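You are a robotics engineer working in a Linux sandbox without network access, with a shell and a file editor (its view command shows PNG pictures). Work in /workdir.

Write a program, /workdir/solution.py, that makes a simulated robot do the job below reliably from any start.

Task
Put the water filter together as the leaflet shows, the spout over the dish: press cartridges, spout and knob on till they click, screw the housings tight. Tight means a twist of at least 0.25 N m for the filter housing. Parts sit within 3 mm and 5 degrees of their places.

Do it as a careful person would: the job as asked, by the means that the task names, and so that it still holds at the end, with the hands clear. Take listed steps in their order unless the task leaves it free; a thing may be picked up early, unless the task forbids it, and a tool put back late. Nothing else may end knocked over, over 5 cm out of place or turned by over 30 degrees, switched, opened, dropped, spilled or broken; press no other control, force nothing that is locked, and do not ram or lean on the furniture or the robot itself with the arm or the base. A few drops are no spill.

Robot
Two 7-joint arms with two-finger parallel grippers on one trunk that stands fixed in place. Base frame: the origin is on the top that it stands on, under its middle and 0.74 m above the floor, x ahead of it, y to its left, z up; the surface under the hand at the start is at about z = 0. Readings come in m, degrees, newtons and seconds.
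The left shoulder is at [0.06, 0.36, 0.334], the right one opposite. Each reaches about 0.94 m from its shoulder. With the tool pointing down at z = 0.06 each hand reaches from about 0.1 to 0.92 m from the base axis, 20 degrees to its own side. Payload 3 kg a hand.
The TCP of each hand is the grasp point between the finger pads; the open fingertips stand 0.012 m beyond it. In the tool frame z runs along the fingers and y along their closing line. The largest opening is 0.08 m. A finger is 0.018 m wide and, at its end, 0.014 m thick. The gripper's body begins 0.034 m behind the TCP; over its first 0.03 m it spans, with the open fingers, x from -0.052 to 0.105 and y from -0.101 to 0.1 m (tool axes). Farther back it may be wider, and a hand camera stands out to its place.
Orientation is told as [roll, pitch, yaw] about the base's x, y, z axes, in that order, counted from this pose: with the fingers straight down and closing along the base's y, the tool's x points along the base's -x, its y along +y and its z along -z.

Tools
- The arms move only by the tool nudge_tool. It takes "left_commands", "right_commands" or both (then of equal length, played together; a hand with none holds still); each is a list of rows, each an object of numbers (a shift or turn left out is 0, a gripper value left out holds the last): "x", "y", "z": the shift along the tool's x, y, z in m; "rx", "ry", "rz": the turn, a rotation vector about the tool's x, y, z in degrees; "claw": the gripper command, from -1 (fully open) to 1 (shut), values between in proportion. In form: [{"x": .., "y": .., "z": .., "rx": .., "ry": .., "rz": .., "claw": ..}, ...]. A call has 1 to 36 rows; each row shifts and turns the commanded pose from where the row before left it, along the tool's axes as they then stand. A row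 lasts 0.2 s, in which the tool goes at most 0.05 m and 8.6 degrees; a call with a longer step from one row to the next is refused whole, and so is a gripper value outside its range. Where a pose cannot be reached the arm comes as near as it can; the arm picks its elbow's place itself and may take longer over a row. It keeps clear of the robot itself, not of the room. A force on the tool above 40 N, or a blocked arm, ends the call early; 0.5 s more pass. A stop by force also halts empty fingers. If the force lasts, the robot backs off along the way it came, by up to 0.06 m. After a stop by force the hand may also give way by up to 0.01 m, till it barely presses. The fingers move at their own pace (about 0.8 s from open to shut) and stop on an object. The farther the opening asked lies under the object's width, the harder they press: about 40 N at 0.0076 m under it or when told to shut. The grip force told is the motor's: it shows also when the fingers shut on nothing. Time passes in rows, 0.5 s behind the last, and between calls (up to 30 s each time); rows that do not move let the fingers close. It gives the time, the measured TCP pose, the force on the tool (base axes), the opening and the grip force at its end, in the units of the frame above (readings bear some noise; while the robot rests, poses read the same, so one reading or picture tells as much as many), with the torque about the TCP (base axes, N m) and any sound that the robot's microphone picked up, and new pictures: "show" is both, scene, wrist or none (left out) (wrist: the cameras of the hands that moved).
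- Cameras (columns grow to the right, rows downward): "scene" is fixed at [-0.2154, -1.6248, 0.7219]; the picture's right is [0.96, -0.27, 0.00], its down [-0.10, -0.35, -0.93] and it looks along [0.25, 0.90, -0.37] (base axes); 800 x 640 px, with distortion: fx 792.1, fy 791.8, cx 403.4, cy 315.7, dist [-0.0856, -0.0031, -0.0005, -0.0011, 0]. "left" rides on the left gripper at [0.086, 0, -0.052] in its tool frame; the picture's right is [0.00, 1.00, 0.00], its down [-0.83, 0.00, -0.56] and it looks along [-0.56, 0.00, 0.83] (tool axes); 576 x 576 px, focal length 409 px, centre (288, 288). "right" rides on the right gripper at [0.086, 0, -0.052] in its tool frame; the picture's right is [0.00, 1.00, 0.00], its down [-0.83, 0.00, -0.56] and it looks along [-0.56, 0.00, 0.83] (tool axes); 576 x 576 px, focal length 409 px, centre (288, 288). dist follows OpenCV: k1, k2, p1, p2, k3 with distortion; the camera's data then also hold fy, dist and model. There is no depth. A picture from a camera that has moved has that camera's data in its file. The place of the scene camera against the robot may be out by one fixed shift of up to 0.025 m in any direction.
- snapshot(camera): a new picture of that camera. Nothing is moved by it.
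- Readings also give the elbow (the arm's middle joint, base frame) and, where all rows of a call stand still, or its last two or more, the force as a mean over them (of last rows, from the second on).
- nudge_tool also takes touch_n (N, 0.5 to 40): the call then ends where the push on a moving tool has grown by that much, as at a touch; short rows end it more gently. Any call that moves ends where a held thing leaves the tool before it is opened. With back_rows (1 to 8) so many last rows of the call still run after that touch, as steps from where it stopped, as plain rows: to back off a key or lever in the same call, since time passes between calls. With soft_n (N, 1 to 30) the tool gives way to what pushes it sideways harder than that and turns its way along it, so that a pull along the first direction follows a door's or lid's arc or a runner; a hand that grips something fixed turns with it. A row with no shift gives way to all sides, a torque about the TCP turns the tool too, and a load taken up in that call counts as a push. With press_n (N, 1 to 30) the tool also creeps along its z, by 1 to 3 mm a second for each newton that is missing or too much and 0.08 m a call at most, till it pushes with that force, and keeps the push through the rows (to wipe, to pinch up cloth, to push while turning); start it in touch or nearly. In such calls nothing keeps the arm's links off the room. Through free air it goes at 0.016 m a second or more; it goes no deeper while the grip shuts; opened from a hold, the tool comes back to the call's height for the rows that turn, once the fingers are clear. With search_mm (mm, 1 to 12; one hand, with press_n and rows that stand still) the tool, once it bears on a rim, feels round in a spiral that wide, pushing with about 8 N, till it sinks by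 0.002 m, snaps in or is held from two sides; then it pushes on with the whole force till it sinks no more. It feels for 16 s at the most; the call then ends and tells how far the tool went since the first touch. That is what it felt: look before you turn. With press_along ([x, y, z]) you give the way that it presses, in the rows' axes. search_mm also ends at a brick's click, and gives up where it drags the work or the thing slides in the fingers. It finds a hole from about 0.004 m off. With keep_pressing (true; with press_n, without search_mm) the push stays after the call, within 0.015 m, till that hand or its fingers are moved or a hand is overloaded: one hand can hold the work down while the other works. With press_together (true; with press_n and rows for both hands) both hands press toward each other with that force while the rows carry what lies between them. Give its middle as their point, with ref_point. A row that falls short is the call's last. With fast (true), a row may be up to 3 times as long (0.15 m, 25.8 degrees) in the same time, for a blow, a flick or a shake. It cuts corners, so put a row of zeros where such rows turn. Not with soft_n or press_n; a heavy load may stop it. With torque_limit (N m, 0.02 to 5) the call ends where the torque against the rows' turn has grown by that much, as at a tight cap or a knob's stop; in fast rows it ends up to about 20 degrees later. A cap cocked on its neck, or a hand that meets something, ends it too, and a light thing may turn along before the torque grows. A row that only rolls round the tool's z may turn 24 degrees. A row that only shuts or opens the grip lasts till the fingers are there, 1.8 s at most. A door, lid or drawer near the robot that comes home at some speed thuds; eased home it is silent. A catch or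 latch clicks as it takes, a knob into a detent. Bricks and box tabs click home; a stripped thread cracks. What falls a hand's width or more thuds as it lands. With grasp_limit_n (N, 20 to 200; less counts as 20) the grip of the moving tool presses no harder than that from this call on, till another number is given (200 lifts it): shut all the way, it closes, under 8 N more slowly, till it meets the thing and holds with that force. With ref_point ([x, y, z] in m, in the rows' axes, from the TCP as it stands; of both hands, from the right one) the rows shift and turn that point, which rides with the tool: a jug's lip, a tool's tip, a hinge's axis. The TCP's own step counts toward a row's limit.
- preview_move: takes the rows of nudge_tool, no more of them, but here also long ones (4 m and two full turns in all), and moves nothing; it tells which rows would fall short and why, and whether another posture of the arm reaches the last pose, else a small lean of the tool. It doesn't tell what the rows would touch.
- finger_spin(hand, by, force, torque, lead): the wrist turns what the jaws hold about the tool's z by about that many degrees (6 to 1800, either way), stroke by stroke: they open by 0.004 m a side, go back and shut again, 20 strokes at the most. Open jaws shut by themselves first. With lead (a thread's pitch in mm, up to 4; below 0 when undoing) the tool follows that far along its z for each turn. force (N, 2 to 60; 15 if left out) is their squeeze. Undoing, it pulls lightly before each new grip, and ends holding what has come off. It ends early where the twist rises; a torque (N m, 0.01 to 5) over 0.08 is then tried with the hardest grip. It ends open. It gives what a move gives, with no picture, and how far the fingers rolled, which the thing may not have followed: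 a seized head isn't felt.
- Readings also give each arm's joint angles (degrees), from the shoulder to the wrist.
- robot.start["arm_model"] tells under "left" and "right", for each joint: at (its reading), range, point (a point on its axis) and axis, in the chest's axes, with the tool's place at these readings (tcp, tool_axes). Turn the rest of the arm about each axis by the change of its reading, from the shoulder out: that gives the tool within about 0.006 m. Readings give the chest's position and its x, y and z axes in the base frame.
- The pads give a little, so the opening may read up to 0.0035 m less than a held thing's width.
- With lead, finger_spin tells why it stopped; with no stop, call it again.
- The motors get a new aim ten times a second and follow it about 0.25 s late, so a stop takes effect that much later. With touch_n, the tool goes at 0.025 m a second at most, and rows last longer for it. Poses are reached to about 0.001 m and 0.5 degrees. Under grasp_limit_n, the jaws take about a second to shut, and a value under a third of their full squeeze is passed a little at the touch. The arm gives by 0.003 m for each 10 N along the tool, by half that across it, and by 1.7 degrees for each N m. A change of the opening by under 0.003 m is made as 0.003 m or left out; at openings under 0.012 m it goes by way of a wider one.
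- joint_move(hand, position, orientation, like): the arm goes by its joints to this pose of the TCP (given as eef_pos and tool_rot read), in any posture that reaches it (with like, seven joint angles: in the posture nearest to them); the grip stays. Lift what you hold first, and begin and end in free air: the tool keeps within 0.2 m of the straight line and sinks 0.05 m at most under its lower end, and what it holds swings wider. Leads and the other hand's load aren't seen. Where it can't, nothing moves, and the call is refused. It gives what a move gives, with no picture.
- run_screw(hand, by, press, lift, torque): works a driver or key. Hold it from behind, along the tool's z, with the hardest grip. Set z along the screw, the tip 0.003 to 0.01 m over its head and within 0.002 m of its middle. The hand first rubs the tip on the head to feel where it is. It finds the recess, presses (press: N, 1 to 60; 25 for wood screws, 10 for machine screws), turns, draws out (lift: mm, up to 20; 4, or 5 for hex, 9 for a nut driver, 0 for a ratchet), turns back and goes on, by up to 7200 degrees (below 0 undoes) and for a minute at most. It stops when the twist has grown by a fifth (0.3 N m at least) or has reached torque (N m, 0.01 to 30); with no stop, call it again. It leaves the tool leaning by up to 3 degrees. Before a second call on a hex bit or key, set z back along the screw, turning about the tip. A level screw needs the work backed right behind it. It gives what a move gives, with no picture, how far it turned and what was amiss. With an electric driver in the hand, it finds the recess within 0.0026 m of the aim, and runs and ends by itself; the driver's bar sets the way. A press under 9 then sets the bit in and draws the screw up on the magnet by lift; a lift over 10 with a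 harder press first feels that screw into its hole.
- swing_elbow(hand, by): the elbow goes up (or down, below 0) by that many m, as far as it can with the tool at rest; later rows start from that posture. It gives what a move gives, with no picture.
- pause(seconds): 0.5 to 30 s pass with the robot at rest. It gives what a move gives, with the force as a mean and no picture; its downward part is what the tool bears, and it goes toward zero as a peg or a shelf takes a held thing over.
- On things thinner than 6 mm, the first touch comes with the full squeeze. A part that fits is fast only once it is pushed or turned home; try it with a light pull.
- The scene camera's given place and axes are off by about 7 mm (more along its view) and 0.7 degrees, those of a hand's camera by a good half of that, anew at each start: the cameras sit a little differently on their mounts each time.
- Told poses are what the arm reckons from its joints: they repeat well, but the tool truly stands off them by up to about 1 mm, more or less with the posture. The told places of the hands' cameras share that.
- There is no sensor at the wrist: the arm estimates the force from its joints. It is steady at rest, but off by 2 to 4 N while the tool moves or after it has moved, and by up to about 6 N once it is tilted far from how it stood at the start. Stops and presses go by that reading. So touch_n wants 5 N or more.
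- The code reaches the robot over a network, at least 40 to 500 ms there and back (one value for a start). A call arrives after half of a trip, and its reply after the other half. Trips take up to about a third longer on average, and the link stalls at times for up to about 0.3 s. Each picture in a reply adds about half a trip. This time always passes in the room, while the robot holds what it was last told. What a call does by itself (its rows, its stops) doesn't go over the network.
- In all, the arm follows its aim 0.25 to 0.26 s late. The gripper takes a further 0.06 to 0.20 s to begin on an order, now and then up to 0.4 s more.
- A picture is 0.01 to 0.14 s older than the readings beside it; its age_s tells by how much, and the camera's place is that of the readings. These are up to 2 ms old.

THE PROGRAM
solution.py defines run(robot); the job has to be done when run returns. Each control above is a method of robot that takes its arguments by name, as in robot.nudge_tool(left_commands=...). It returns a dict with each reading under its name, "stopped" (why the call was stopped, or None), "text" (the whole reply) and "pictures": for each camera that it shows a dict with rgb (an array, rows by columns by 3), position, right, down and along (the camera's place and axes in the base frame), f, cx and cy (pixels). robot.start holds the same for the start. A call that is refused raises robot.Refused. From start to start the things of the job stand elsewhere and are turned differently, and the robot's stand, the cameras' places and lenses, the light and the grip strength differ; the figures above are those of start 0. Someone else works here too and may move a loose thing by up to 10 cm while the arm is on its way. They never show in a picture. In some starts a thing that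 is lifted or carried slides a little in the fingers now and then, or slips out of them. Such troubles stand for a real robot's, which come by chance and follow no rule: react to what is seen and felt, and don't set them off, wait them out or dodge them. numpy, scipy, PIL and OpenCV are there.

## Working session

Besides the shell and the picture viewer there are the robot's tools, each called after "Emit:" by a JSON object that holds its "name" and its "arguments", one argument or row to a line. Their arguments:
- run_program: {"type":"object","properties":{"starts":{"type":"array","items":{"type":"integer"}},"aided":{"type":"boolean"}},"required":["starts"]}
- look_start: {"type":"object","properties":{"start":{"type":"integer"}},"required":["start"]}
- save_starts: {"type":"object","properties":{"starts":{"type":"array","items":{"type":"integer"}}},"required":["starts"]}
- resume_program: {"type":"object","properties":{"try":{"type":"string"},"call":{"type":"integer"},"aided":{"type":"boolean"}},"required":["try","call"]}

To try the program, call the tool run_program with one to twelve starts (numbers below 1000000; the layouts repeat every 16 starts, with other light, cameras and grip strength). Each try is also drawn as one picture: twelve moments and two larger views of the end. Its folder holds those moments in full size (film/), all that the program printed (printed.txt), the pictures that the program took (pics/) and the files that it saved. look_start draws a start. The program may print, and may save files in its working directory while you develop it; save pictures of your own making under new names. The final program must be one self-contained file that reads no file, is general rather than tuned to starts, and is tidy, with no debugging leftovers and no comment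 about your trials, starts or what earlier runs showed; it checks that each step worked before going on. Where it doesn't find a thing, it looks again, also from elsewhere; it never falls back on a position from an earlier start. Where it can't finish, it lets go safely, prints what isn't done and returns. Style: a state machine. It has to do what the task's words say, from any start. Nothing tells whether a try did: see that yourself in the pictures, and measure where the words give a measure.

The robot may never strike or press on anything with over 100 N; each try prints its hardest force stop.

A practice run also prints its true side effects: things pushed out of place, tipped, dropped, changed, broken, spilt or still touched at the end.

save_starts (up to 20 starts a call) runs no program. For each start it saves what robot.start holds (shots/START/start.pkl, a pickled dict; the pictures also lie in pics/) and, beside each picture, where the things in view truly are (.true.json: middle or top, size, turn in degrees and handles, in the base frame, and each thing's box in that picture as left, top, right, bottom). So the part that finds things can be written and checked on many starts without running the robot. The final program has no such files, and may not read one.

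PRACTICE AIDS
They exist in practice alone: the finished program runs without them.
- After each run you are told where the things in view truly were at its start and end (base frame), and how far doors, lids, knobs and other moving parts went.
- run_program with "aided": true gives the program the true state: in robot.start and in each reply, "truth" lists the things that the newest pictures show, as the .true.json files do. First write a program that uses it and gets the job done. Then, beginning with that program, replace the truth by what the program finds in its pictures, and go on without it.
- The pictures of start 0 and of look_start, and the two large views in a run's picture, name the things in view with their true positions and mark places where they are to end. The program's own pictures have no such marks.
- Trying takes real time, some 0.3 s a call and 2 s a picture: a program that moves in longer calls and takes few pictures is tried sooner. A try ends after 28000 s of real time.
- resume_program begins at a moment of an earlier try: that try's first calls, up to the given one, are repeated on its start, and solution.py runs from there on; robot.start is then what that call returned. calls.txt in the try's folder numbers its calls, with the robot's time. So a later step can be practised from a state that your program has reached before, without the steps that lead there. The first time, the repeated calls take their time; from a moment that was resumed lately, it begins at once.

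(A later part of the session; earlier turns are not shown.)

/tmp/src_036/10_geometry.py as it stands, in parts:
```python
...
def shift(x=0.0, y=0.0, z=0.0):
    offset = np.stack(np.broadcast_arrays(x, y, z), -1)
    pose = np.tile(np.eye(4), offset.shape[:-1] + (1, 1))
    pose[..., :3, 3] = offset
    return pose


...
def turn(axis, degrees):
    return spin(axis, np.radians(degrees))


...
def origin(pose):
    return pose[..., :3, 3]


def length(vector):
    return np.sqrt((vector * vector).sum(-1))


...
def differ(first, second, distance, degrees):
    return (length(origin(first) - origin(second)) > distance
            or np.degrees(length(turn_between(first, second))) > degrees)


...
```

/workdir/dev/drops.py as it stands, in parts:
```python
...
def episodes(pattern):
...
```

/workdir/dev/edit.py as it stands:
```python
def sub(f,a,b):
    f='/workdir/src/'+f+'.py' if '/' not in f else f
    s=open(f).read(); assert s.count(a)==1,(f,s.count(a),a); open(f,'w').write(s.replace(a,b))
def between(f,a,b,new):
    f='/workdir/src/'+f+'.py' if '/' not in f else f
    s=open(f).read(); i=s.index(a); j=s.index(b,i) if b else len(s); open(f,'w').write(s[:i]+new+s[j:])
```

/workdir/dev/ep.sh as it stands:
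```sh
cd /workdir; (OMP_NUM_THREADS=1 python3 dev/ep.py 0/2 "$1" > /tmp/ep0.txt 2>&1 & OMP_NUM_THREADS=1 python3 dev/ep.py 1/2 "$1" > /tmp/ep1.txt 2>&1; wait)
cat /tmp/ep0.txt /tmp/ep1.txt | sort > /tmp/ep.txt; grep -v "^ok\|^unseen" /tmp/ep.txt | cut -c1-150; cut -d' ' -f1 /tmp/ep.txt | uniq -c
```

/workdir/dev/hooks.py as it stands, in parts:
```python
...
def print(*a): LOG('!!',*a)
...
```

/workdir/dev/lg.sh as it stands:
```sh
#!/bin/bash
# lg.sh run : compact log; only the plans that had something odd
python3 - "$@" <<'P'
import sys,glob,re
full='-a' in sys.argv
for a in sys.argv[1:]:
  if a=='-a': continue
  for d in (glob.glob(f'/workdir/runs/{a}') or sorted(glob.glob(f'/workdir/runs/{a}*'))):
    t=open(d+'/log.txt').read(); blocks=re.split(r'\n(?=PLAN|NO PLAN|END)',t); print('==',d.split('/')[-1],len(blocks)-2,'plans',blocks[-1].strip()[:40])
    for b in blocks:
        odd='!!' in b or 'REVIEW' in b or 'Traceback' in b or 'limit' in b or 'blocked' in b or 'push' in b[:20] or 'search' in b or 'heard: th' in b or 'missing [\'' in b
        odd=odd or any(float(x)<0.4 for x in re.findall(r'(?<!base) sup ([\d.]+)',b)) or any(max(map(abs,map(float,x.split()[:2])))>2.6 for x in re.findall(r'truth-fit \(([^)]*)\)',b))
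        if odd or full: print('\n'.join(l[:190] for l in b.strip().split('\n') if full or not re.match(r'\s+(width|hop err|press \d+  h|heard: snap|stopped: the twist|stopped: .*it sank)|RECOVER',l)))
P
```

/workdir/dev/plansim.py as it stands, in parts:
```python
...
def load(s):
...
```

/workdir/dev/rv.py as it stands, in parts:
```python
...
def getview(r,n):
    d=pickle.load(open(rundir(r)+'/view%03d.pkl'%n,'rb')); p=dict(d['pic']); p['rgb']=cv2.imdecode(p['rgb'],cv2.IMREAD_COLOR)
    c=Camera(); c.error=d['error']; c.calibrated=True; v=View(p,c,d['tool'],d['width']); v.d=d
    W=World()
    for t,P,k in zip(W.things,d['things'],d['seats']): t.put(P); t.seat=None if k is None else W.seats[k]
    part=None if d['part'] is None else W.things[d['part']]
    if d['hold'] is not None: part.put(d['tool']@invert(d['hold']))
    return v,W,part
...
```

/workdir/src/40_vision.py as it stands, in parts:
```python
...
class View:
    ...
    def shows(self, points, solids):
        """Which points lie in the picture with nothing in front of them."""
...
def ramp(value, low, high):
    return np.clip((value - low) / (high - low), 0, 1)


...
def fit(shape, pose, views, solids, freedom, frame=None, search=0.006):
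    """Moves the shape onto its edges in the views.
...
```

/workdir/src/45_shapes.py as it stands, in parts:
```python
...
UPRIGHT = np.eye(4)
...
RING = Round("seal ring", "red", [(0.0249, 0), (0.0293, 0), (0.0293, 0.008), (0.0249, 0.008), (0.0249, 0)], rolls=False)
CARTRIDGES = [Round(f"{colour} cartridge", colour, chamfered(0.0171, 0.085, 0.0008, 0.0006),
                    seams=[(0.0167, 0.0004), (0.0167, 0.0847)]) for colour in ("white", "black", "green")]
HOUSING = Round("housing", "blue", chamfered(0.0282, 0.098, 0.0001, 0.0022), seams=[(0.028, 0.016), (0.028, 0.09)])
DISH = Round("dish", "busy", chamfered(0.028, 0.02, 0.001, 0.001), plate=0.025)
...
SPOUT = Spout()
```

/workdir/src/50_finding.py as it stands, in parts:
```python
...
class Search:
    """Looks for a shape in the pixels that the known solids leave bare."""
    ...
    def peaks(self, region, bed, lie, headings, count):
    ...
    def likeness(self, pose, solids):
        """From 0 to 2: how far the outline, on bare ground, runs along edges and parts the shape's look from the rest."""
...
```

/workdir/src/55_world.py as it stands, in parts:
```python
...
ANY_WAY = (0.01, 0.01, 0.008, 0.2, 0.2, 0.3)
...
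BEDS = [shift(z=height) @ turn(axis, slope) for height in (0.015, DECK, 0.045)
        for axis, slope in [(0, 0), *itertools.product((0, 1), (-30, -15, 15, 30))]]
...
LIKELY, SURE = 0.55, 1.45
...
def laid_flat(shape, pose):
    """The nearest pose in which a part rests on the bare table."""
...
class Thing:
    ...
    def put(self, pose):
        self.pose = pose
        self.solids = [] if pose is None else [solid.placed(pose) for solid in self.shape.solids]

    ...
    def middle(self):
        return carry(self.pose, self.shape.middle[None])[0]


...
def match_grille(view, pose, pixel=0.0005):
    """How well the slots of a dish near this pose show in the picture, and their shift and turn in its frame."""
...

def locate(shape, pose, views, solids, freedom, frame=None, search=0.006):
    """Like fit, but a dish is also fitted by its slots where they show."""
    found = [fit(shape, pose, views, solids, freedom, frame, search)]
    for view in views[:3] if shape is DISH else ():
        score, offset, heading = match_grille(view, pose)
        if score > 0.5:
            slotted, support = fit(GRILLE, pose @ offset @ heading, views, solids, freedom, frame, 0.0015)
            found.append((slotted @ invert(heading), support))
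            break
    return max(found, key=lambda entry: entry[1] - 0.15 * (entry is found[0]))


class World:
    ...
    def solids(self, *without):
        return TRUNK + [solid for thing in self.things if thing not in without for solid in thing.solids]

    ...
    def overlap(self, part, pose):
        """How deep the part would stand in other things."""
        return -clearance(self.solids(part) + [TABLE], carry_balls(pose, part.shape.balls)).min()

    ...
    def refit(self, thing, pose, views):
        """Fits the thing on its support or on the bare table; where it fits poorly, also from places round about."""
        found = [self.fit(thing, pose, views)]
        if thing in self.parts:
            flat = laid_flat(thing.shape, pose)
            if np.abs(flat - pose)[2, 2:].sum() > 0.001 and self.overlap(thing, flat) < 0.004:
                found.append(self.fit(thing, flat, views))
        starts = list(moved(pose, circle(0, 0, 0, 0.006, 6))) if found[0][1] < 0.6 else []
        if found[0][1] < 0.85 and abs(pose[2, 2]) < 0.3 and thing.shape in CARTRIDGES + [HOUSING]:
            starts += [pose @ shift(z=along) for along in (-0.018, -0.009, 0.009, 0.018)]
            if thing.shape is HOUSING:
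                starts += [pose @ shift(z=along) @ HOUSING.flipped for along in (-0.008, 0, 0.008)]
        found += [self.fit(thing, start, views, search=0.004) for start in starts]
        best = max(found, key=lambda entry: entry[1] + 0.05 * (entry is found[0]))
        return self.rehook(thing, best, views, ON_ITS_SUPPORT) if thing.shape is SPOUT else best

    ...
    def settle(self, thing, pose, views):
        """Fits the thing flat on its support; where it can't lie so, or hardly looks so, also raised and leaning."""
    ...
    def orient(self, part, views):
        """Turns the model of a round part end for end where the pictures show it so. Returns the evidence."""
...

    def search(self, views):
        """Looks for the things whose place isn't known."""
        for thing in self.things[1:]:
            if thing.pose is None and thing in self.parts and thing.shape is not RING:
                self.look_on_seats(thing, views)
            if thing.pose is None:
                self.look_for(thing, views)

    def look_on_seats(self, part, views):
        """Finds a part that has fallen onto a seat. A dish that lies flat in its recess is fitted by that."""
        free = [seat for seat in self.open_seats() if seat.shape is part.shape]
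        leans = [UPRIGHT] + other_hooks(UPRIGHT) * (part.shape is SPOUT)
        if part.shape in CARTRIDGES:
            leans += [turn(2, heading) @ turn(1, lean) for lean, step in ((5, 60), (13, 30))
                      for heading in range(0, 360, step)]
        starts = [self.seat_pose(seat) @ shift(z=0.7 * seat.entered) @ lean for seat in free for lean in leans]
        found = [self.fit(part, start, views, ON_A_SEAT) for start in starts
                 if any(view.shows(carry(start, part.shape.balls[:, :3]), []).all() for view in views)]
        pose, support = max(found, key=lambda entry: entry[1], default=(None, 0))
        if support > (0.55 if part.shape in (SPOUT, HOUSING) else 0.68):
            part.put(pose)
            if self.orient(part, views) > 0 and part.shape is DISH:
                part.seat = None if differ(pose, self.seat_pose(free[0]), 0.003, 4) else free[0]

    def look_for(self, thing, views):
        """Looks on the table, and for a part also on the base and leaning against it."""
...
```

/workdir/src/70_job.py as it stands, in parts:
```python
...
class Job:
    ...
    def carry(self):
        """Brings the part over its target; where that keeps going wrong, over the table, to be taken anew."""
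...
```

View /workdir/v/a.png

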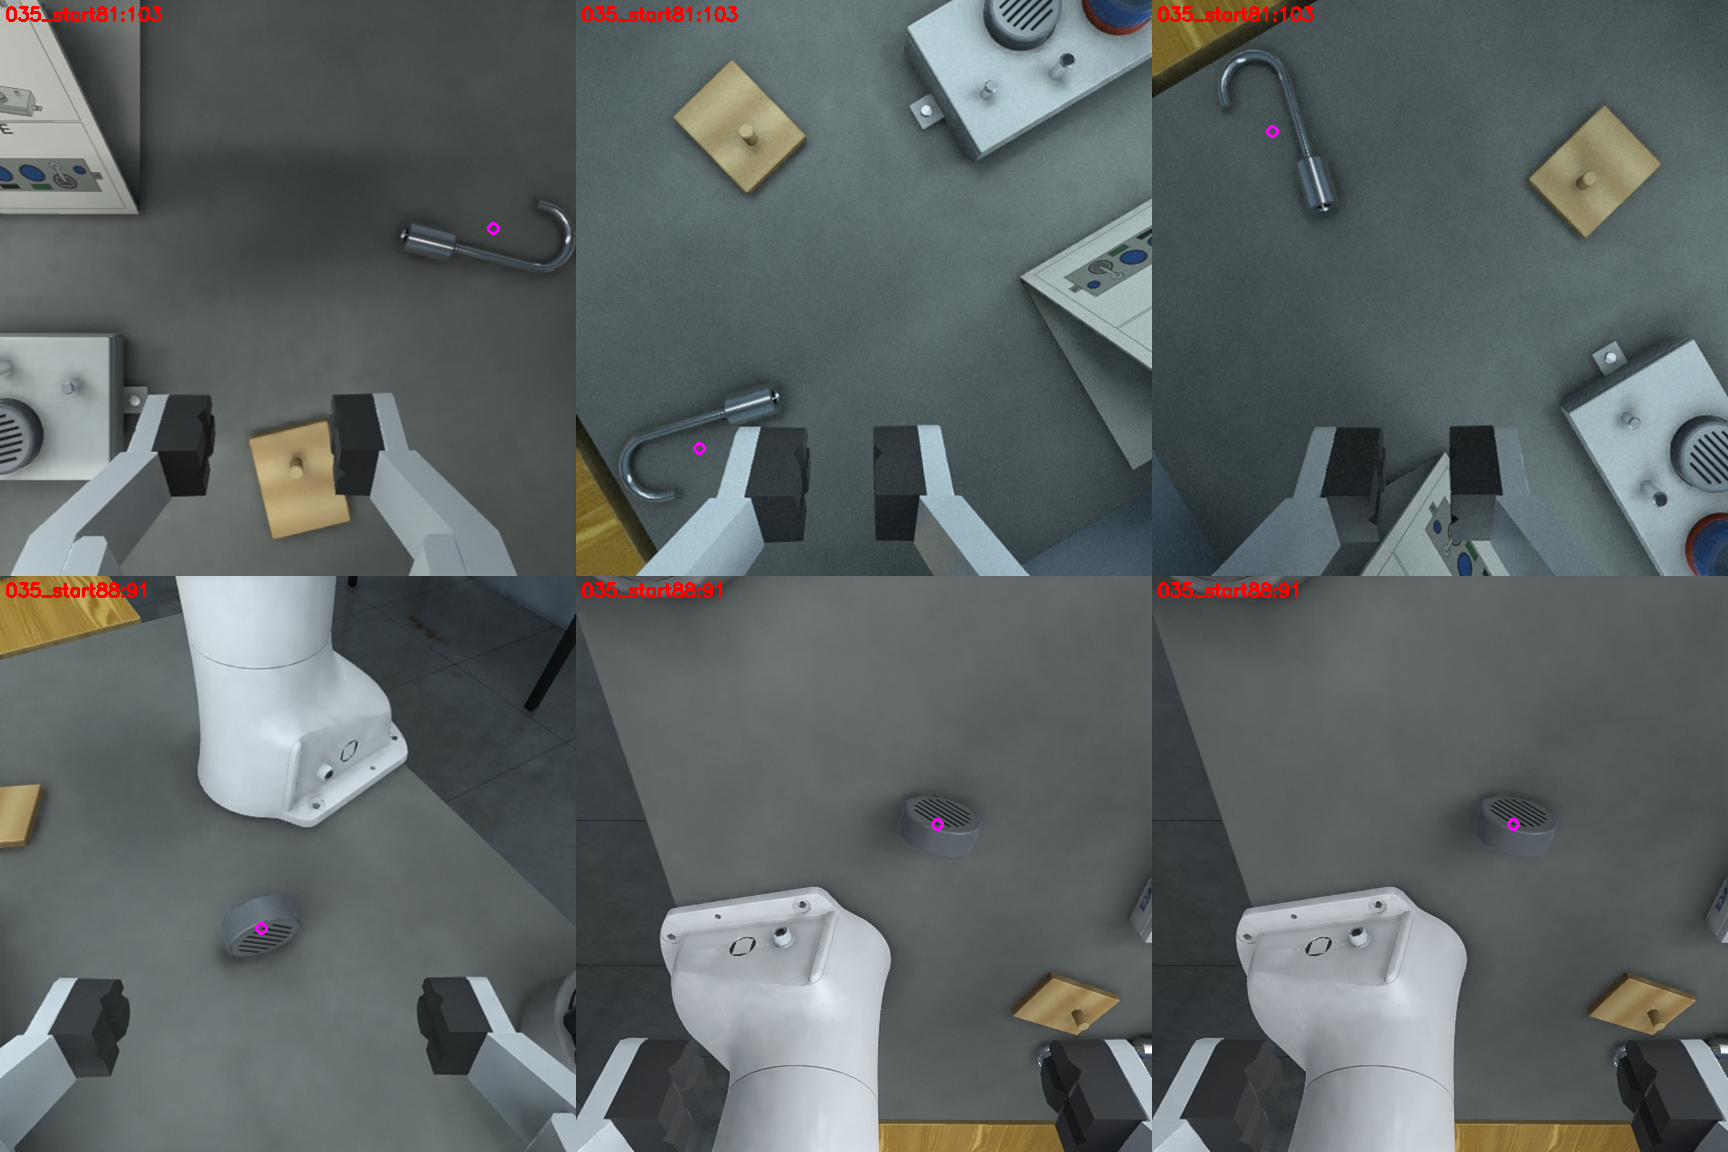

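```bash
cd /workdir; bash dev/lg.sh 035_start88 | tail -32 | cut -c1-160; cat > /tmp/t.py <<'P'
import sys; sys.path.insert(0,'/workdir/dev')
from ep import *
E=pickle.load(open('/workdir/dev/episodes.pkl','rb'))
for r,n in (('035_start81',103),('035_start88',91),('035_start88',155)):
    e=[e for e in E if e[0]==r and e[2][0]==n][0]
    V=[getview(r,k) for k in e[2]]; W=V[0][1]; views=[v[0] for v in V]; th=W.things[e[1][0]]
    print(r,n,'base',origin(W.base.pose))
    if th.shape is DISH:
        S=Search(DISH,views,W.solids(),W.base.pose); x,y,_=origin(W.base.pose)
        for lie in DISH.lies:
            print([(round(s,2),carry(p,DISH.middle[None])[0].round(3)) for s,p in S.peaks((x - 0.45, x + 0.36, y - 0.5, y + 0.62),UPRIGHT,*lie,3)])
        F=[W.fit(th,shift(0.158,-0.187)@turn(2,h)@DISH.lying,views) for h in range(0,360,20)]
        for p,s in sorted(F,key=lambda f:-f[1])[:3]: print(s,S.likeness(p,W.solids()),carry(p,DISH.middle[None]).round(3),p[:3,2].round(2))
P
OMP_NUM_THREADS=1 python3 /tmp/t.py; cat src/40_vision.py
```

```text
   v124 seatfit survey dish d(-0.2 0.0 -4.0) turn 0.7 s 0.50
   orient dish 0.00
SURVEYED ['white', 'black', 'green'] missing [] base (409.7 -120.3 0.0) ['(-1.9 -6.6 7.9)', '(3.1 -0.2 -6.1)']
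NO PLAN
!! Setback: there is no way to the dish
   (v138 in choose)
SURVEY
   v139 seatfit survey dish d(-0.3 0.8 -3.7) turn 0.2 s 0.51
   orient dish 0.00
SURVEYED ['white', 'black', 'green'] missing [] base (409.7 -120.3 0.0) ['(-1.9 -6.6 7.9)', '(3.1 -0.2 -6.1)']
PLAN 1589s right dish at [0.352 0.02  0.058] grip z10 tilt 135 -> lie
   v153 appro d(-3.7 2.2 0.0) turn 5 sup 0.35 truth-fit (-30.6 -19.0 -45.0)
   orient dish 0.00
!! Setback: the dish isn't in the fingers
   (v154 in grasp)
   feel off (-0.2 0.6 0.4)
LOOK_AGAIN
   orient dish 0.00
PLAN 1684s right dish at [ 0.158 -0.188  0.028] grip z24 tilt 32 -> up
   v159 appro d(-0.3 -0.1 0.0) turn 1 sup 0.76 truth-fit (0.1 1.6 -0.0)
   orient dish 0.00
   stopped: stopped in row 22 (right hand): the held thing left the tool; the commanded pose is now the measured one
   heard: thud
!! Setback: stopped in row 22 (right hand): the held thing left the tool; the commanded pose is now the measured one
   (v160 in carry)
   feel off (-0.1 0.0 0.5)
LOOK_AGAIN
PLAN 1773s right spout at [ 0.393 -0.521  0.008] grip z90 tilt 90 -> up
   v167 appro d(-0.7 -0.1 -0.0) turn 1 sup 0.61 truth-fit (-0.1 0.1 0.7)
   v168 fit spout d(-0.6 0.7 2.2) rot[ 0 -1  0] sup 0.76 truth-fit (3.4 -1.7 -0.0)
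   feel off (-0.5 -0.0 6.0)
   v169 check d(0.7 -1.7 0.0) turn 0 sup 0.66 truth-fit (1.2 -0.5 -0.2)
035_start81 103 base [ 0.4102  0.0301 -0.    ]
035_start88 91 base [ 0.4097 -0.1203  0.    ]
[(0.53, array([ 0.161, -0.191,  0.01 ])), (0.29, array([ 0.164, -0.167,  0.01 ])), (0.18, array([ 0.185, -0.188,  0.01 ]))]
[(0.89, array([ 0.158, -0.176,  0.028])), (0.42, array([ 0.179, -0.188,  0.028])), (0.33, array([ 0.134, -0.17 ,  0.028]))]
[(0.28, array([ 0.158, -0.197,  0.01 ])), (0.23, array([ 0.164, -0.167,  0.01 ])), (0.14, array([ 0.101, -0.251,  0.01 ]))]
0.6412448 0.3458225991990831 [[ 0.159 -0.187  0.028]] [ 0.16  0.99 -0.  ]
0.3910955 0.6768550483547912 [[ 0.159 -0.189  0.028]] [-0.24 -0.97  0.  ]
0.38341022 0.6659863530373087 [[ 0.158 -0.188  0.028]] [-0.12 -0.99  0.  ]
035_start88 155 base [ 0.4097 -0.1203  0.    ]
[(0.74, array([ 0.155, -0.191,  0.01 ])), (0.23, array([ 0.134, -0.179,  0.01 ])), (0.22, array([ 0.167, -0.17 ,  0.01 ]))]
[(0.81, array([ 0.164, -0.176,  0.028])), (0.37, array([ 0.14 , -0.182,  0.028])), (0.33, array([ 0.185, -0.164,  0.028]))]
[(0.29, array([ 0.155, -0.197,  0.01 ])), (0.26, array([ 0.152, -0.173,  0.01 ])), (0.11, array([ 0.182, -0.197,  0.01 ]))]
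0.7985947 0.624736328125 [[ 0.158 -0.187  0.029]] [0.18 0.98 0.  ]
0.65660095 0.908499053030303 [[ 0.156 -0.189  0.028]] [-0.14 -0.99 -0.  ]
0.59215945 0.8078089344258211 [[ 0.156 -0.191  0.028]] [ 0.06 -1.    0.  ]
# ---------------------------------------------------------------------------
# Pictures, and fitting the outlines of known shapes to their edges.
# ---------------------------------------------------------------------------
GREY = (1 / 3, 1 / 3, 1 / 3)
RIPPLE = "ripple"


class Camera:
    """A hand's camera; error is its true pose as seen from its told one."""

    MOUNT = make_pose([0.086, 0, -0.052], np.array([[0, 1, 0], [-0.8264, 0, -0.563], [-0.563, 0, 0.8264]]).T)

    def __init__(self):
        self.error = np.eye(4)
        self.calibrated = False


class View:
    """One picture of a hand's camera."""

    def __init__(self, picture, camera, tool, width):
        axes = np.array([picture["right"], picture["down"], picture["along"]]).T
        self.told = make_pose(picture["position"], Rotation.from_matrix(axes).as_matrix())
        self.camera, self.tool = camera, tool
        self.focal, self.centre = picture["f"], np.array([picture["cx"], picture["cy"]]) - 0.5
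        self.rgb = np.asarray(picture["rgb"], np.uint8)
        self.size = np.array(self.rgb.shape[1::-1])
        self.fingers = [finger.placed(tool) for finger in fingers(width)]
        self.channels, self.masks = {}, {}

    @property
    def pose(self):
        return self.told @ self.camera.error

    def project(self, points):
        local = carry(invert(self.pose), points)
        return local[..., :2] / np.maximum(local[..., 2:], 1e-3) * self.focal + self.centre

    def shows(self, points, solids):
        """Which points lie in the picture with nothing in front of them."""
        pixels, eye = self.project(points), origin(self.pose)
        shown = ((pixels > 3) & (pixels < self.size - 4)).all(-1)
        low, high = np.vstack([points, eye]).min(0), np.vstack([points, eye]).max(0)
        for solid in solids:
            if (solid.low < high).all() and (solid.high > low).all():
                shown &= ~solid.hides(eye, points)
        return shown & (sample(self.finger_mask, pixels) < 0.5)

    def paint(self, solids, margin=0):
        """A mask of the pixels that the solids cover."""
        mask = np.zeros(self.rgb.shape[:2], np.uint8)
        for solid in solids:
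            if (carry(invert(self.pose), solid.corners)[:, 2] > 0.005).any():
                corners = np.clip(self.project(solid.corners), -3e4, 3e4)
                cv2.fillConvexPoly(mask, cv2.convexHull(np.round(corners).astype(np.int32)), 1)
        return cv2.dilate(mask, np.ones((2 * margin + 1,) * 2, np.uint8))

    @property
    def finger_mask(self):
        margin = 15 if self.camera.calibrated else 35
        if margin not in self.masks:
            self.masks[margin] = self.paint(self.fingers, margin)
        return self.masks[margin]

    @cached_property
    def balanced(self):
        """The picture with the colour cast taken out, judged by its nearly grey pixels."""
        rgb = self.rgb.astype(np.float32)
        pixels = rgb[::6, ::6].reshape(-1, 3) + 1
        grey = pixels[(pixels.min(1) > 0.72 * pixels.max(1)) & (pixels.max(1) < 245) & (pixels.min(1) > 25)]
        cast = np.median(grey / grey.mean(1, keepdims=True), 0) if len(grey) > 50 else np.ones(3)
        return cv2.GaussianBlur(rgb / cast.astype(np.float32), (0, 0), 0.7)

    def channel(self, mix):
        if mix not in self.channels:
            self.channels[mix] = self.ripple() if mix is RIPPLE else self.balanced @ np.float32(mix)
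        return self.channels[mix]

    def ripple(self):
        """From 0 on plain ground to 100 where the brightness changes within a few millimetres."""
        grey, scale = np.log(self.channel(GREY) + 15), self.focal / max(origin(self.pose)[2], 0.2)
        change = np.abs(grey - cv2.GaussianBlur(grey, (0, 0), 0.0018 * scale))
        return 100 * ramp(cv2.GaussianBlur(change, (0, 0), 0.0012 * scale), 0.015, 0.06)


def ramp(value, low, high):
    return np.clip((value - low) / (high - low), 0, 1)


def sample(image, pixels):
    return map_coordinates(image, [pixels[..., 1], pixels[..., 0]], order=1, mode="nearest", output=np.float32)


def trace(corners, spacing, closed=True):
    """Points and directions along a polygon."""
    corners = np.asarray(corners, float)
    corners = np.vstack([corners, corners[:1]]) if closed else corners
    sides = np.diff(corners, axis=0)
    ends = np.concatenate([[0], np.cumsum(length(sides))])
    count = max(4, round(ends[-1] / spacing))
    marks = (np.arange(count) + 0.5) * ends[-1] / count
    index = np.searchsorted(ends, marks) - 1
    return corners[index] + unit(sides)[index] * (marks - ends[index])[:, None], unit(sides)[index]


def joined(traces):
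    return tuple(np.vstack(column) for column in zip(*traces))


@dataclass
class Edges:
    """Where the edges of a picture lie against the expected outline."""
    points: np.ndarray
    pulls: np.ndarray
    offsets: np.ndarray
    found: np.ndarray

    def rows(self, frame):
        """How the offsets depend on a small motion of the points, given in the frame's axes."""
        pulls = self.pulls @ frame[:3, :3]
        return np.hstack([pulls, np.cross(carry(invert(frame), self.points), pulls)])

    def weights(self, reach):
        return self.found / (1 + (self.offsets / max(0.6, reach / 4)) ** 2)

    def borne(self, tolerance=0.0):
        """How far an edge bears out each point."""
        return self.found * (np.abs(self.offsets) < max(1.2, tolerance))


def visible_outline(view, shape, pose, solids):
    """The shape's edge points in view, their pixels, their outward normals in the picture, and which are creases."""
    eye = carry(invert(pose), origin(view.pose)[None])[0]
    outline = shape.outline(eye)
    points, directions = joined([outline] + shape.creases(eye))
    points, directions = carry(pose, points), directions @ pose[:3, :3].T
    shown = np.flatnonzero(view.shows(points, solids))
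    points, directions = points[shown], directions[shown]
    pixels = view.project(points)
    normals = unit(view.project(points + 1e-4 * directions) - pixels)[:, ::-1] * [1, -1]
    return points, pixels, normals, shown >= len(outline[0])


def best_slip(view, shape, pose, reach):
    """The shift of the picture that lays the most edges on the shape's outline."""
    _, pixels, normals, _ = visible_outline(view, shape, pose, [])
    smooth = cv2.GaussianBlur(view.channel(GREY), (0, 0), 1.0)
    slopes = np.pad(np.stack(np.gradient(smooth)[::-1], -1), [(reach, reach), (reach, reach), (0, 0)])
    votes = np.zeros((2 * reach + 1,) * 2)
    for (column, row), normal in zip(np.round(pixels).astype(int), normals):
        votes += np.minimum(np.abs(slopes[row:row + len(votes), column:column + len(votes)] @ normal), 12)
    return np.array(np.unravel_index(votes.argmax(), votes.shape))[::-1] - reach


def falls(image, across, along):
    """How the image falls over 2 pixels, along each row of spots across an edge."""
    profiles = sum(sample(image, across + side * along[:, None]) for side in (-1.5, 0, 1.5)) / 3
    return profiles[:, :-4] - profiles[:, 4:]


def outermost(fall, strongest, contrast):
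    """The last clear peak in each row: on a mirroring thing, the stronger ones may be reflections."""
    peaks = (fall > 1.5 * contrast) & (fall > 0.15 * fall.max(1, keepdims=True))
    peaks[:, 1:] &= fall[:, 1:] >= fall[:, :-1]
    return np.where(peaks.any(1), fall.shape[1] - 1 - peaks[:, ::-1].argmax(1), strongest)


def find_edges(view, shape, pose, solids, reach, slip=(0, 0)):
    """Searches across the shape's outline, up to reach pixels to either side."""
    points, pixels, normals, creased = visible_outline(view, shape, pose, solids)
    steps = np.arange(-reach - 1.5, reach + 1.6, 0.5)
    along = normals[:, ::-1] * [1, -1]
    across = pixels[:, None] + slip + normals[:, None] * steps[:, None]
    fall, steps = falls(view.channel(shape.mix), across, along), steps[2:-2]
    fall = fall if shape.signed else np.abs(fall)
    if creased.any():
        grey_fall = falls(view.channel(GREY), across[creased], along[creased])
        fall[creased] = np.maximum(np.abs(fall[creased]), np.abs(grey_fall))
    best = (fall * (1 - 0.4 * (steps / steps[-1]) ** 2)).argmax(1)
    if shape.shiny:
        best = outermost(fall, best, shape.contrast)
    peak = fall[np.arange(len(best)), best]
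    shares = np.maximum(fall - 0.7 * peak[:, None], 0) * (np.abs(steps - steps[best, None]) < 1.6)
    offsets = (shares * steps).sum(1) / (shares.sum(1) + 1e-9) + normals @ slip
    found = np.clip(peak / shape.contrast - 0.5, 0, 1) * (best > 0) * (best < len(steps) - 1)
    pulls = np.stack([((view.project(points + 1e-5 * axis) - pixels) * normals).sum(1) / 1e-5
                      for axis in np.eye(3)], -1)
    return Edges(points, pulls, offsets, found)


def fit(shape, pose, views, solids, freedom, frame=None, search=0.006):
    """Moves the shape onto its edges in the views.

    Freedom tells how far it may shift (m) and turn (rad) along the axes of the frame.
    Returns the pose and the share of the outline in view that is borne out by edges.
    """
    frame = shift(*carry(pose, shape.middle[None])[0]) if frame is None else frame
    motion, stiffness = np.zeros(6), np.diag(1 / np.square(freedom))
    for share in (1, 0.7, 0.5, 0.3, 0.2, 0.1, 0.1):
        now = frame @ small_motion(motion) @ invert(frame) @ pose
        matrix, pull, borne, total = stiffness.copy(), -stiffness @ motion, 0, 0
        for view in views:
            scale = view.focal / length(origin(now) - origin(view.pose))
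            reach = max(2.0, max(share * search, 1.5 * shape.tolerance) * scale)
            edges = find_edges(view, shape, now, solids, reach)
            rows, weights = edges.rows(frame), edges.weights(reach) / 4
            matrix += rows.T @ (rows * weights[:, None])
            pull += rows.T @ (edges.offsets * weights)
            borne += edges.borne(shape.tolerance * scale).sum()
            total += len(edges.points)
        motion += np.linalg.solve(matrix, pull)
    return frame @ small_motion(motion) @ invert(frame) @ pose, borne / max(total, 20)
```

```bash
cd /workdir; python3 - <<'P'
import sys; sys.path.insert(0,'dev')
from edit import *
sub('55_world','''        if found[0][1] < 0.85 and abs(pose[2, 2]) < 0.3 and thing.shape in CARTRIDGES + [HOUSING]:
            starts += [pose @ shift(z=along) for along in (-0.018, -0.009, 0.009, 0.018)]
            if thing.shape is HOUSING:
                starts += [pose @ shift(z=along) @ HOUSING.flipped for along in (-0.008, 0, 0.008)]
''','''        if found[0][1] < 0.85 and abs(pose[2, 2]) < 0.3 and thing.shape in CARTRIDGES + [HOUSING, DISH]:
            starts += [pose @ shift(z=along) for along in (-0.018, -0.009, 0.009, 0.018)]
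            if thing.shape not in CARTRIDGES:
                starts += [pose @ shift(z=along) @ thing.shape.flipped for along in (-0.008, 0, 0.008)]
''')
between('55_world','    def search(self, views):','    def look_on_seats','''    def search(self, views):
        """Looks for the things whose place isn't known."""
        for thing in (self.leaflet, self.rest):
            if thing.pose is None:
                self.look_for_fixture(thing, views)
        for part in self.parts:
            if part.pose is None and part.shape is not RING:
                self.look_on_seats(part, views)
            if part.pose is None:
                self.look_for(part, views)

    def round_base(self, near, far, side):
        x, y, _ = origin(self.base.pose)
        return x - near, x + far, y - side, y + side

    def look_for_fixture(self, thing, views):
        guesses = Search(thing.shape, views, self.solids()).guesses(self.round_base(0.45, 0.36, 0.5), [UPRIGHT], 1)
        pose, support = self.refit(thing, guesses[0], views) if guesses else (None, 0)
        thing.put(pose if support > 0.35 else None)

''')
P
sed -n 1,30p dev/edit.py; grep -n "def look_for(" -A32 src/55_world.py; python3 - <<'P'
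import glob,json,numpy as np
R=[]
for f in sorted(glob.glob('/workdir/shots/*/pics/*scene*.true.json'))[:16]:
    T=json.load(open(f)); T=T['things'] if isinstance(T,dict) else T
    b=[t for t in T if 'base' in t['name']][0]; c=lambda t:np.array(t.get('centre',t.get('top')))
    print(f.split('/')[3],c(b).round(2),[(t['name'][:8],(c(t)-c(b))[:2].round(2).tolist()) for t in T if 'leaflet' in t['name'] or 'rest' in t['name']], np.round([min((c(t)-c(b))[1] for t in T),max((c(t)-c(b))[1] for t in T)],2))
P
```

```text
def sub(f,a,b):
    f='/workdir/src/'+f+'.py' if '/' not in f else f
    s=open(f).read(); assert s.count(a)==1,(f,s.count(a),a); open(f,'w').write(s.replace(a,b))
def between(f,a,b,new):
    f='/workdir/src/'+f+'.py' if '/' not in f else f
    s=open(f).read(); i=s.index(a); j=s.index(b,i) if b else len(s); open(f,'w').write(s[:i]+new+s[j:])
356:    def look_for(self, thing, views):
357-        """Looks on the table, and for a part also on the base and leaning against it."""
358-        (x, y, _), solids = origin(self.base.pose), self.solids()
359-        hiding = [solid for solid in solids if thing.shape is not SPOUT or solid.high[2] > 0.012]
360-        search = Search(thing.shape, views, hiding, self.base.pose)
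361-        on_table = search.guesses((x - 0.45, x + 0.36, y - 0.5, y + 0.62), [UPRIGHT], 3)
362-        if thing not in self.parts:
363-            pose, support = self.refit(thing, on_table[0], views) if on_table else (None, 0)
364-            return thing.put(pose if support > 0.35 else None)
365-
366-        def merit(pose):
367-            raised_up = differ(pose, laid_flat(thing.shape, pose), 0.001, 1)
368-            return search.likeness(pose, solids) - 40 * max(self.overlap(thing, pose) - 0.005, 0) - 0.05 * raised_up
369-
370-        found = [self.settle(thing, pose, views) for pose in self.with_room(thing, on_table)[:3]]
371-        if all(merit(pose) < SURE for pose, _ in found):
372-            near_base = self.with_room(thing, search.guesses((x - 0.15, x + 0.15, y - 0.28, y + 0.28), BEDS, 1))
373-            free = [self.fit(thing, pose, views, ANY_WAY, 0.009)[0] for pose in near_base[:8]]
374-            for pose in sorted(free, key=merit)[-1:]:
375-                found += [self.fit(thing, pose, views, ANY_WAY), self.settle(thing, pose, views)]
376-        self.debug = [(merit(pose), pose) for pose, _ in found]
377-        likely = [pose for pose, support in found if support > 0.28 and merit(pose) > LIKELY]
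378-        if likely:
379-            thing.put(max(likely, key=merit))
380-            self.orient(thing, views)
381-
382-    def with_room(self, part, poses):
383-        return [pose for pose in poses if self.overlap(part, pose) < 0.014]Traceback (most recent call last):
  File "<stdin>", line 5, in <module>
IndexError: list index out of range
```

```bash
cd /workdir; python3 - <<'P'
import glob,json,numpy as np
for f in sorted(glob.glob('/workdir/shots/*/pics/*scene*.true.json'))[:40:3]:
    T=json.load(open(f)); T=T['things'] if isinstance(T,dict) else T
    c=lambda t:np.array(t.get('centre',t.get('top')))
    print(f.split('/')[3],[(t['name'][:9],c(t)[:2].round(2).tolist()) for t in T if not any(k in t['name'] for k in('ring','cartr','housing','knob','dish'))])
P
grep -n "TRUNK\|TABLE" src/30_solids.py
```

```text
0 [('spout', [0.42, -0.09]), ('spout res', [0.35, -0.4]), ('leaflet', [0.62, -0.11])]
11 [('spout', [0.18, -0.17]), ('leaflet', [0.66, -0.11]), ('spout res', [0.4, -0.35])]
14 [('spout', [0.18, -0.19]), ('leaflet', [0.59, -0.15]), ('spout res', [0.4, -0.35])]
3 [('spout', [0.3, -0.18]), ('leaflet', [0.67, -0.08]), ('spout res', [0.4, -0.35])]
6 [('spout', [0.52, -0.15]), ('leaflet', [0.67, -0.06]), ('spout res', [0.4, -0.35])]
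9 [('spout', [0.51, -0.01]), ('leaflet', [0.67, -0.06]), ('spout res', [0.4, -0.35])]
94:TABLE = box((-1, 2), (-2, 2), (-1, 0))
95:TRUNK = [post(0, 0, 0, 0.04, 0.054), box((-0.11, 0.035), (-0.035, 0.035), (0.03, 0.125)),
```

View /workdir/start0/pics/000_scene.png

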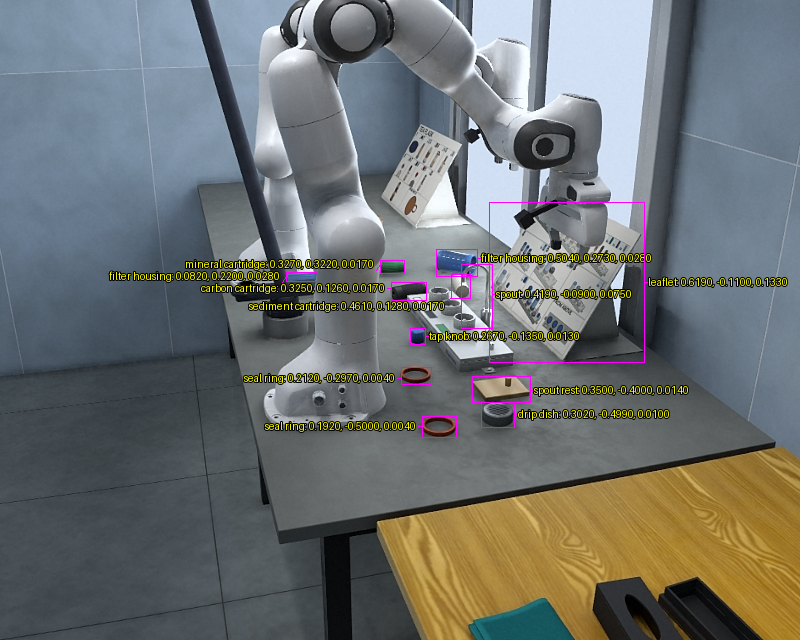

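```bash
cd /workdir; python3 - <<'P'
import sys; sys.path.insert(0,'dev')
from edit import *
between('55_world','    def look_for(self, thing, views):',None,'''    def look_for(self, part, views):
        """Looks on the table, then also on the base and leaning against it."""
        shape, solids = part.shape, self.solids()
        hiding = [solid for solid in solids if shape is not SPOUT or solid.high[2] > 0.012]
        search = Search(shape, views, hiding, self.base.pose)

        def guesses(region, beds, count):
            return [pose for pose in search.guesses(region, beds, count) if self.overlap(part, pose) < 0.014]

        def merit(pose):
            doubt = 40 * max(self.overlap(part, pose) - 0.005, 0) + 0.05 * differ(pose, laid_flat(shape, pose), 0.001, 1)
            return search.likeness(pose, solids) + (0.7 * slot_evidence(views, pose) if shape is DISH else 0) - doubt

        found = [self.settle(part, pose, views) for pose in guesses(self.round_base(0.45, 0.36, 0.62), [UPRIGHT], 3)[:3]]
        if all(merit(pose) < SURE for pose, _ in found):
            free = [self.fit(part, pose, views, ANY_WAY, 0.009)[0]
                    for pose in guesses(self.round_base(0.15, 0.15, 0.28), BEDS, 1)[:8]]
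            for pose in sorted(free, key=merit)[-1:]:
                found += [self.fit(part, pose, views, ANY_WAY), self.settle(part, pose, views)]
        self.debug = [(merit(pose), pose) for pose, _ in found]
        likely = [pose for pose, support in found if support > 0.28 and merit(pose) > LIKELY]
        if likely:
            part.put(max(likely, key=merit))
            self.orient(part, views)
''')
sub('55_world','''def locate(shape, pose,''','''def slot_evidence(views, pose):
    """From 0 to 1: how plainly the slots of a dish show at this pose."""
    score, offset, _ = max((match_grille(view, pose) for view in views if view.shows(origin(pose)[None], []).all()),
                           key=lambda match: match[0], default=(0, None, None))
    return ramp(score, 0.4, 0.6) if score > 0.4 and length(origin(offset)) < 0.004 else 0


def locate(shape, pose,''')
P
bash dev/ep.sh "dish|035_start81"; grep "^ok" /tmp/ep.txt | grep dish | cut -c1-110
```

```text
GHOST 036_start105 191 dish m 1.04 0.14 0.10 0.88 0.72 | 0 [] 8s
GHOST 036_start105 196 dish m 0.97 0.20 0.23 0.54 0.23 | 0 [] 8s
GHOST 036_start105 201 dish m 1.04 0.20 0.03 0.77 0.62 | 0 [] 8s
GHOST 036_start105 209 dish m 1.05 0.35 0.46 0.71 0.81 | 0 [] 11s
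GHOST 036_start105 217 dish m 1.13 0.37 0.08 0.93 1.12 | 0 [] 4s
GHOST 036_start105 222 dish m 1.13 0.11 0.00 0.72 0.35 | 0 [] 5s
GHOST 036_start105 230 dish m 1.13 0.53 0.69 0.67 0.67 | 0 [] 7s
NONE 035_start88 155 dish m 0.19 0.23 0.22 0.01 -0.05 | 0 [([0.158, -0.187, 0.028], 90)] 15s
NONE 035_start88 91 dish m 0.26 0.36 0.26 -0.00 0.00 | 0 [([0.158, -0.187, 0.028], 90)] 20s
NONE 036_start105 278 dish m 0.36 0.02 0.18 0.15 0.14 | 0 [([0.328, -0.275, 0.01], 180)] 12s
NONE 036_start105 293 dish m 0.46 0.10 0.11 0.09 0.15 | 0 [([0.328, -0.275, 0.01], 180)] 6s
NONE 036_start105 331 dish m 0.46 0.35 0.39 0.30 0.27 | 0 [([0.328, -0.275, 0.01], 180)] 4s
OFF 036_start105 255 dish m 0.34 0.57 0.47 0.09 0.10 | 266mm tilt 29 sup 0.40 ov -0 [([0.328, -0.275, 0.01], 180)] 6s
OFF 036_start105 260 dish m 0.37 0.54 0.57 0.11 0.11 | 308mm tilt 90 sup 0.63 ov 0 [([0.328, -0.275, 0.01], 180)] 4s
OFF 036_start105 265 dish m 0.36 0.73 0.07 0.08 0.22 | 266mm tilt 12 sup 0.52 ov -0 [([0.328, -0.275, 0.01], 180)] 7s
OFF 036_start105 270 dish m 0.25 0.70 0.35 0.11 -0.05 | 267mm tilt 3 sup 0.48 ov 0 [([0.328, -0.275, 0.01], 180)] 8s
OFF 036_start105 283 dish m 0.46 0.58 0.06 0.11 0.11 | 263mm tilt 27 sup 0.37 ov -0 [([0.328, -0.275, 0.01], 180)] 7s
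OFF 036_start105 288 dish m 0.99 0.01 0.01 0.17 0.19 | 304mm tilt 90 sup 0.44 ov 0 [([0.328, -0.275, 0.01], 180)] 4s
OFF 036_start105 298 dish m 0.89 -0.00 0.19 0.28 0.29 | 304mm tilt 90 sup 0.51 ov 0 [([0.328, -0.275, 0.01], 180)] 5s
OFF 036_start105 304 dish m 0.90 -0.01 0.38 0.14 0.03 | 304mm tilt 90 sup 0.50 ov 0 [([0.328, -0.275, 0.01], 180)] 6s
OFF 036_start105 310 dish m 0.48 0.30 0.73 0.23 0.26 | 29mm tilt 90 sup 0.74 ov 0 [([0.328, -0.275, 0.01], 180)] 4s
OFF 036_start105 315 dish m 0.88 -0.03 -0.06 0.21 0.37 | 299mm tilt 90 sup 0.48 ov 0 [([0.328, -0.275, 0.01], 180)] 6s
OFF 036_start105 320 dish m 0.61 0.54 0.53 0.38 0.30 | 307mm tilt 90 sup 0.67 ov 0 [([0.328, -0.275, 0.01], 180)] 5s
OFF 036_start105 325 dish m 0.99 0.02 0.31 0.15 0.17 | 304mm tilt 90 sup 0.45 ov 0 [([0.328, -0.275, 0.01], 180)] 7s
OFF 036_start105 336 dish m 0.88 0.02 0.05 0.12 0.05 | 299mm tilt 90 sup 0.49 ov 0 [([0.328, -0.275, 0.01], 180)] 4s
OFF 036_start105 341 dish m 0.61 0.56 0.60 0.23 0.43 | 307mm tilt 90 sup 0.68 ov 0 [([0.328, -0.275, 0.01], 180)] 3s
OFF 036_start105 346 dish m 0.76 0.32 0.12 0.01 0.10 | 281mm tilt 90 sup 0.45 ov 0 [([0.328, -0.275, 0.01], 180)] 13s
OFF 036_start105 351 dish m 0.40 0.03 0.29 0.26 0.82 | 53mm tilt 82 sup 0.53 ov -5 [([0.328, -0.275, 0.01], 180)] 8s
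      7 GHOST
      5 NONE
     16 OFF
     12 ok
      3 unseen
ok 035_start82 94 dish m 1.67 1.61 0.52 | 1mm tilt 0 sup 0.83 ov 0 [([0.28, -0.202, 0.01], 0)] 5s
ok 035_start88 161 dish m 1.72 0.09 1.09 | 1mm tilt 0 sup 0.71 ov -0 [([0.203, -0.241, 0.01], 0)] 6s
ok 036_start102 116 dish m 1.40 0.64 0.64 0.16 0.26 | 1mm tilt 0 sup 0.83 ov -0 [([0.227, -0.111, 0.01], 0)] 3
ok 036_start102 134 dish m 1.61 0.41 0.94 | 1mm tilt 0 sup 0.84 ov -0 [([0.226, -0.112, 0.01], 0)] 3s
ok 036_start105 236 dish m 0.72 0.17 0.18 1.02 0.97 | 4mm tilt 175 sup 0.62 ov 5 [([0.328, -0.275, 0.01], 180)
ok 036_start105 273 dish m 0.23 -0.01 0.65 1.11 1.10 | 1mm tilt 174 sup 0.67 ov 3 [([0.328, -0.275, 0.01], 180
```

```bash
cd /workdir; cat > /tmp/t.py <<'P'
import sys; sys.path.insert(0,'/workdir/dev')
from ep import *
E=pickle.load(open('/workdir/dev/episodes.pkl','rb'))
for r,n in (('035_start88',91),('035_start88',155)):
    e=[e for e in E if e[0]==r and e[2][0]==n][0]
    V=[getview(r,k) for k in e[2]]; W=V[0][1]; views=[v[0] for v in V]; th=W.things[e[1][0]]
    S=Search(DISH,views,W.solids(),W.base.pose)
    for p in S.guesses(W.round_base(0.45,0.36,0.62),[UPRIGHT],3)[:4]:
        q,s=W.settle(th,p,views)
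        print(carry(p,DISH.middle[None]).round(3),p[:3,2].round(2),'->',carry(q,DISH.middle[None]).round(3),q[:3,2].round(2),round(s,2),round(S.likeness(q,W.solids()),2),[round(match_grille(v,q)[0],2) for v in views],[round(match_grille(v,q@DISH.flipped)[0],2) for v in views])
    for h in (80,260):
        q,s=W.fit(th,shift(0.158,-0.187)@turn(2,h)@DISH.lying,views)
        print('true',carry(q,DISH.middle[None]).round(3),q[:3,2].round(2),round(s,2),round(S.likeness(q,W.solids()),2),[round(match_grille(v,q)[0],2) for v in views],slot_evidence(views,q))
P
OMP_NUM_THREADS=1 python3 /tmp/t.py
```

```text
[[ 0.158 -0.176  0.028]] [0.34 0.94 0.  ] -> [[ 0.155 -0.186  0.028]] [ 0.36  0.93 -0.  ] 0.39 0.26 [0.3, 0.12, 0.12] [0.0, 0.0, 0.0]
[[ 0.077 -0.641  0.028]] [-0.17  0.98  0.  ] -> [[ 0.083 -0.636  0.024]] [ 0.    0.44 -0.9 ] 0.5 0.41 [0.0, 0.0, 0.0] [0.0, 0.0, 0.0]
[[ 0.161 -0.191  0.01 ]] [0. 0. 1.] -> [[ 0.159 -0.193  0.01 ]] [-0. -0.  1.] 0.17 0.26 [0.23, 0.15, 0.15] [0.0, 0.0, 0.0]
[[ 0.299 -0.629  0.028]] [-0.  1.  0.] -> [[ 0.298 -0.61   0.028]] [-0.11  0.99 -0.  ] 0.16 0.04 [0.3, 0.2, 0.24] [0.0, 0.0, 0.0]
true [[ 0.159 -0.187  0.028]] [ 0.16  0.99 -0.  ] 0.64 0.35 [0.94, 0.95, 0.94] 1.0
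true [[ 0.159 -0.189  0.028]] [-0.24 -0.97  0.  ] 0.39 0.68 [0.0, 0.0, 0.0] 0
[[ 0.164 -0.176  0.028]] [-0.17  0.98  0.  ] -> [[ 0.151 -0.198  0.028]] [0.04 1.   0.04] 0.71 0.24 [0.21, 0.9, 0.72] [0.0, 0.0, 0.0]
[[ 0.155 -0.191  0.01 ]] [0. 0. 1.] -> [[ 0.155 -0.194  0.01 ]] [0. 0. 1.] 0.28 0.23 [0.32, 0.4, 0.23] [0.0, 0.0, 0.0]
[[ 0.14  -0.182  0.028]] [-0.17  0.98  0.  ] -> [[ 0.151 -0.198  0.028]] [0.03 1.   0.03] 0.7 0.27 [0.22, 0.9, 0.72] [0.0, 0.0, 0.0]
[[ 0.185 -0.164  0.028]] [-0.64  0.77  0.  ] -> [[ 0.182 -0.169  0.028]] [-0.64  0.76 -0.  ] 0.19 0.15 [0.0, 0.0, 0.0] [0.0, 0.0, 0.0]
true [[ 0.158 -0.187  0.029]] [0.18 0.98 0.  ] 0.8 0.62 [0.2, 0.93, 0.74] 1.0
true [[ 0.156 -0.189  0.028]] [-0.14 -0.99 -0.  ] 0.66 0.91 [0.0, 0.0, 0.0] 0
```

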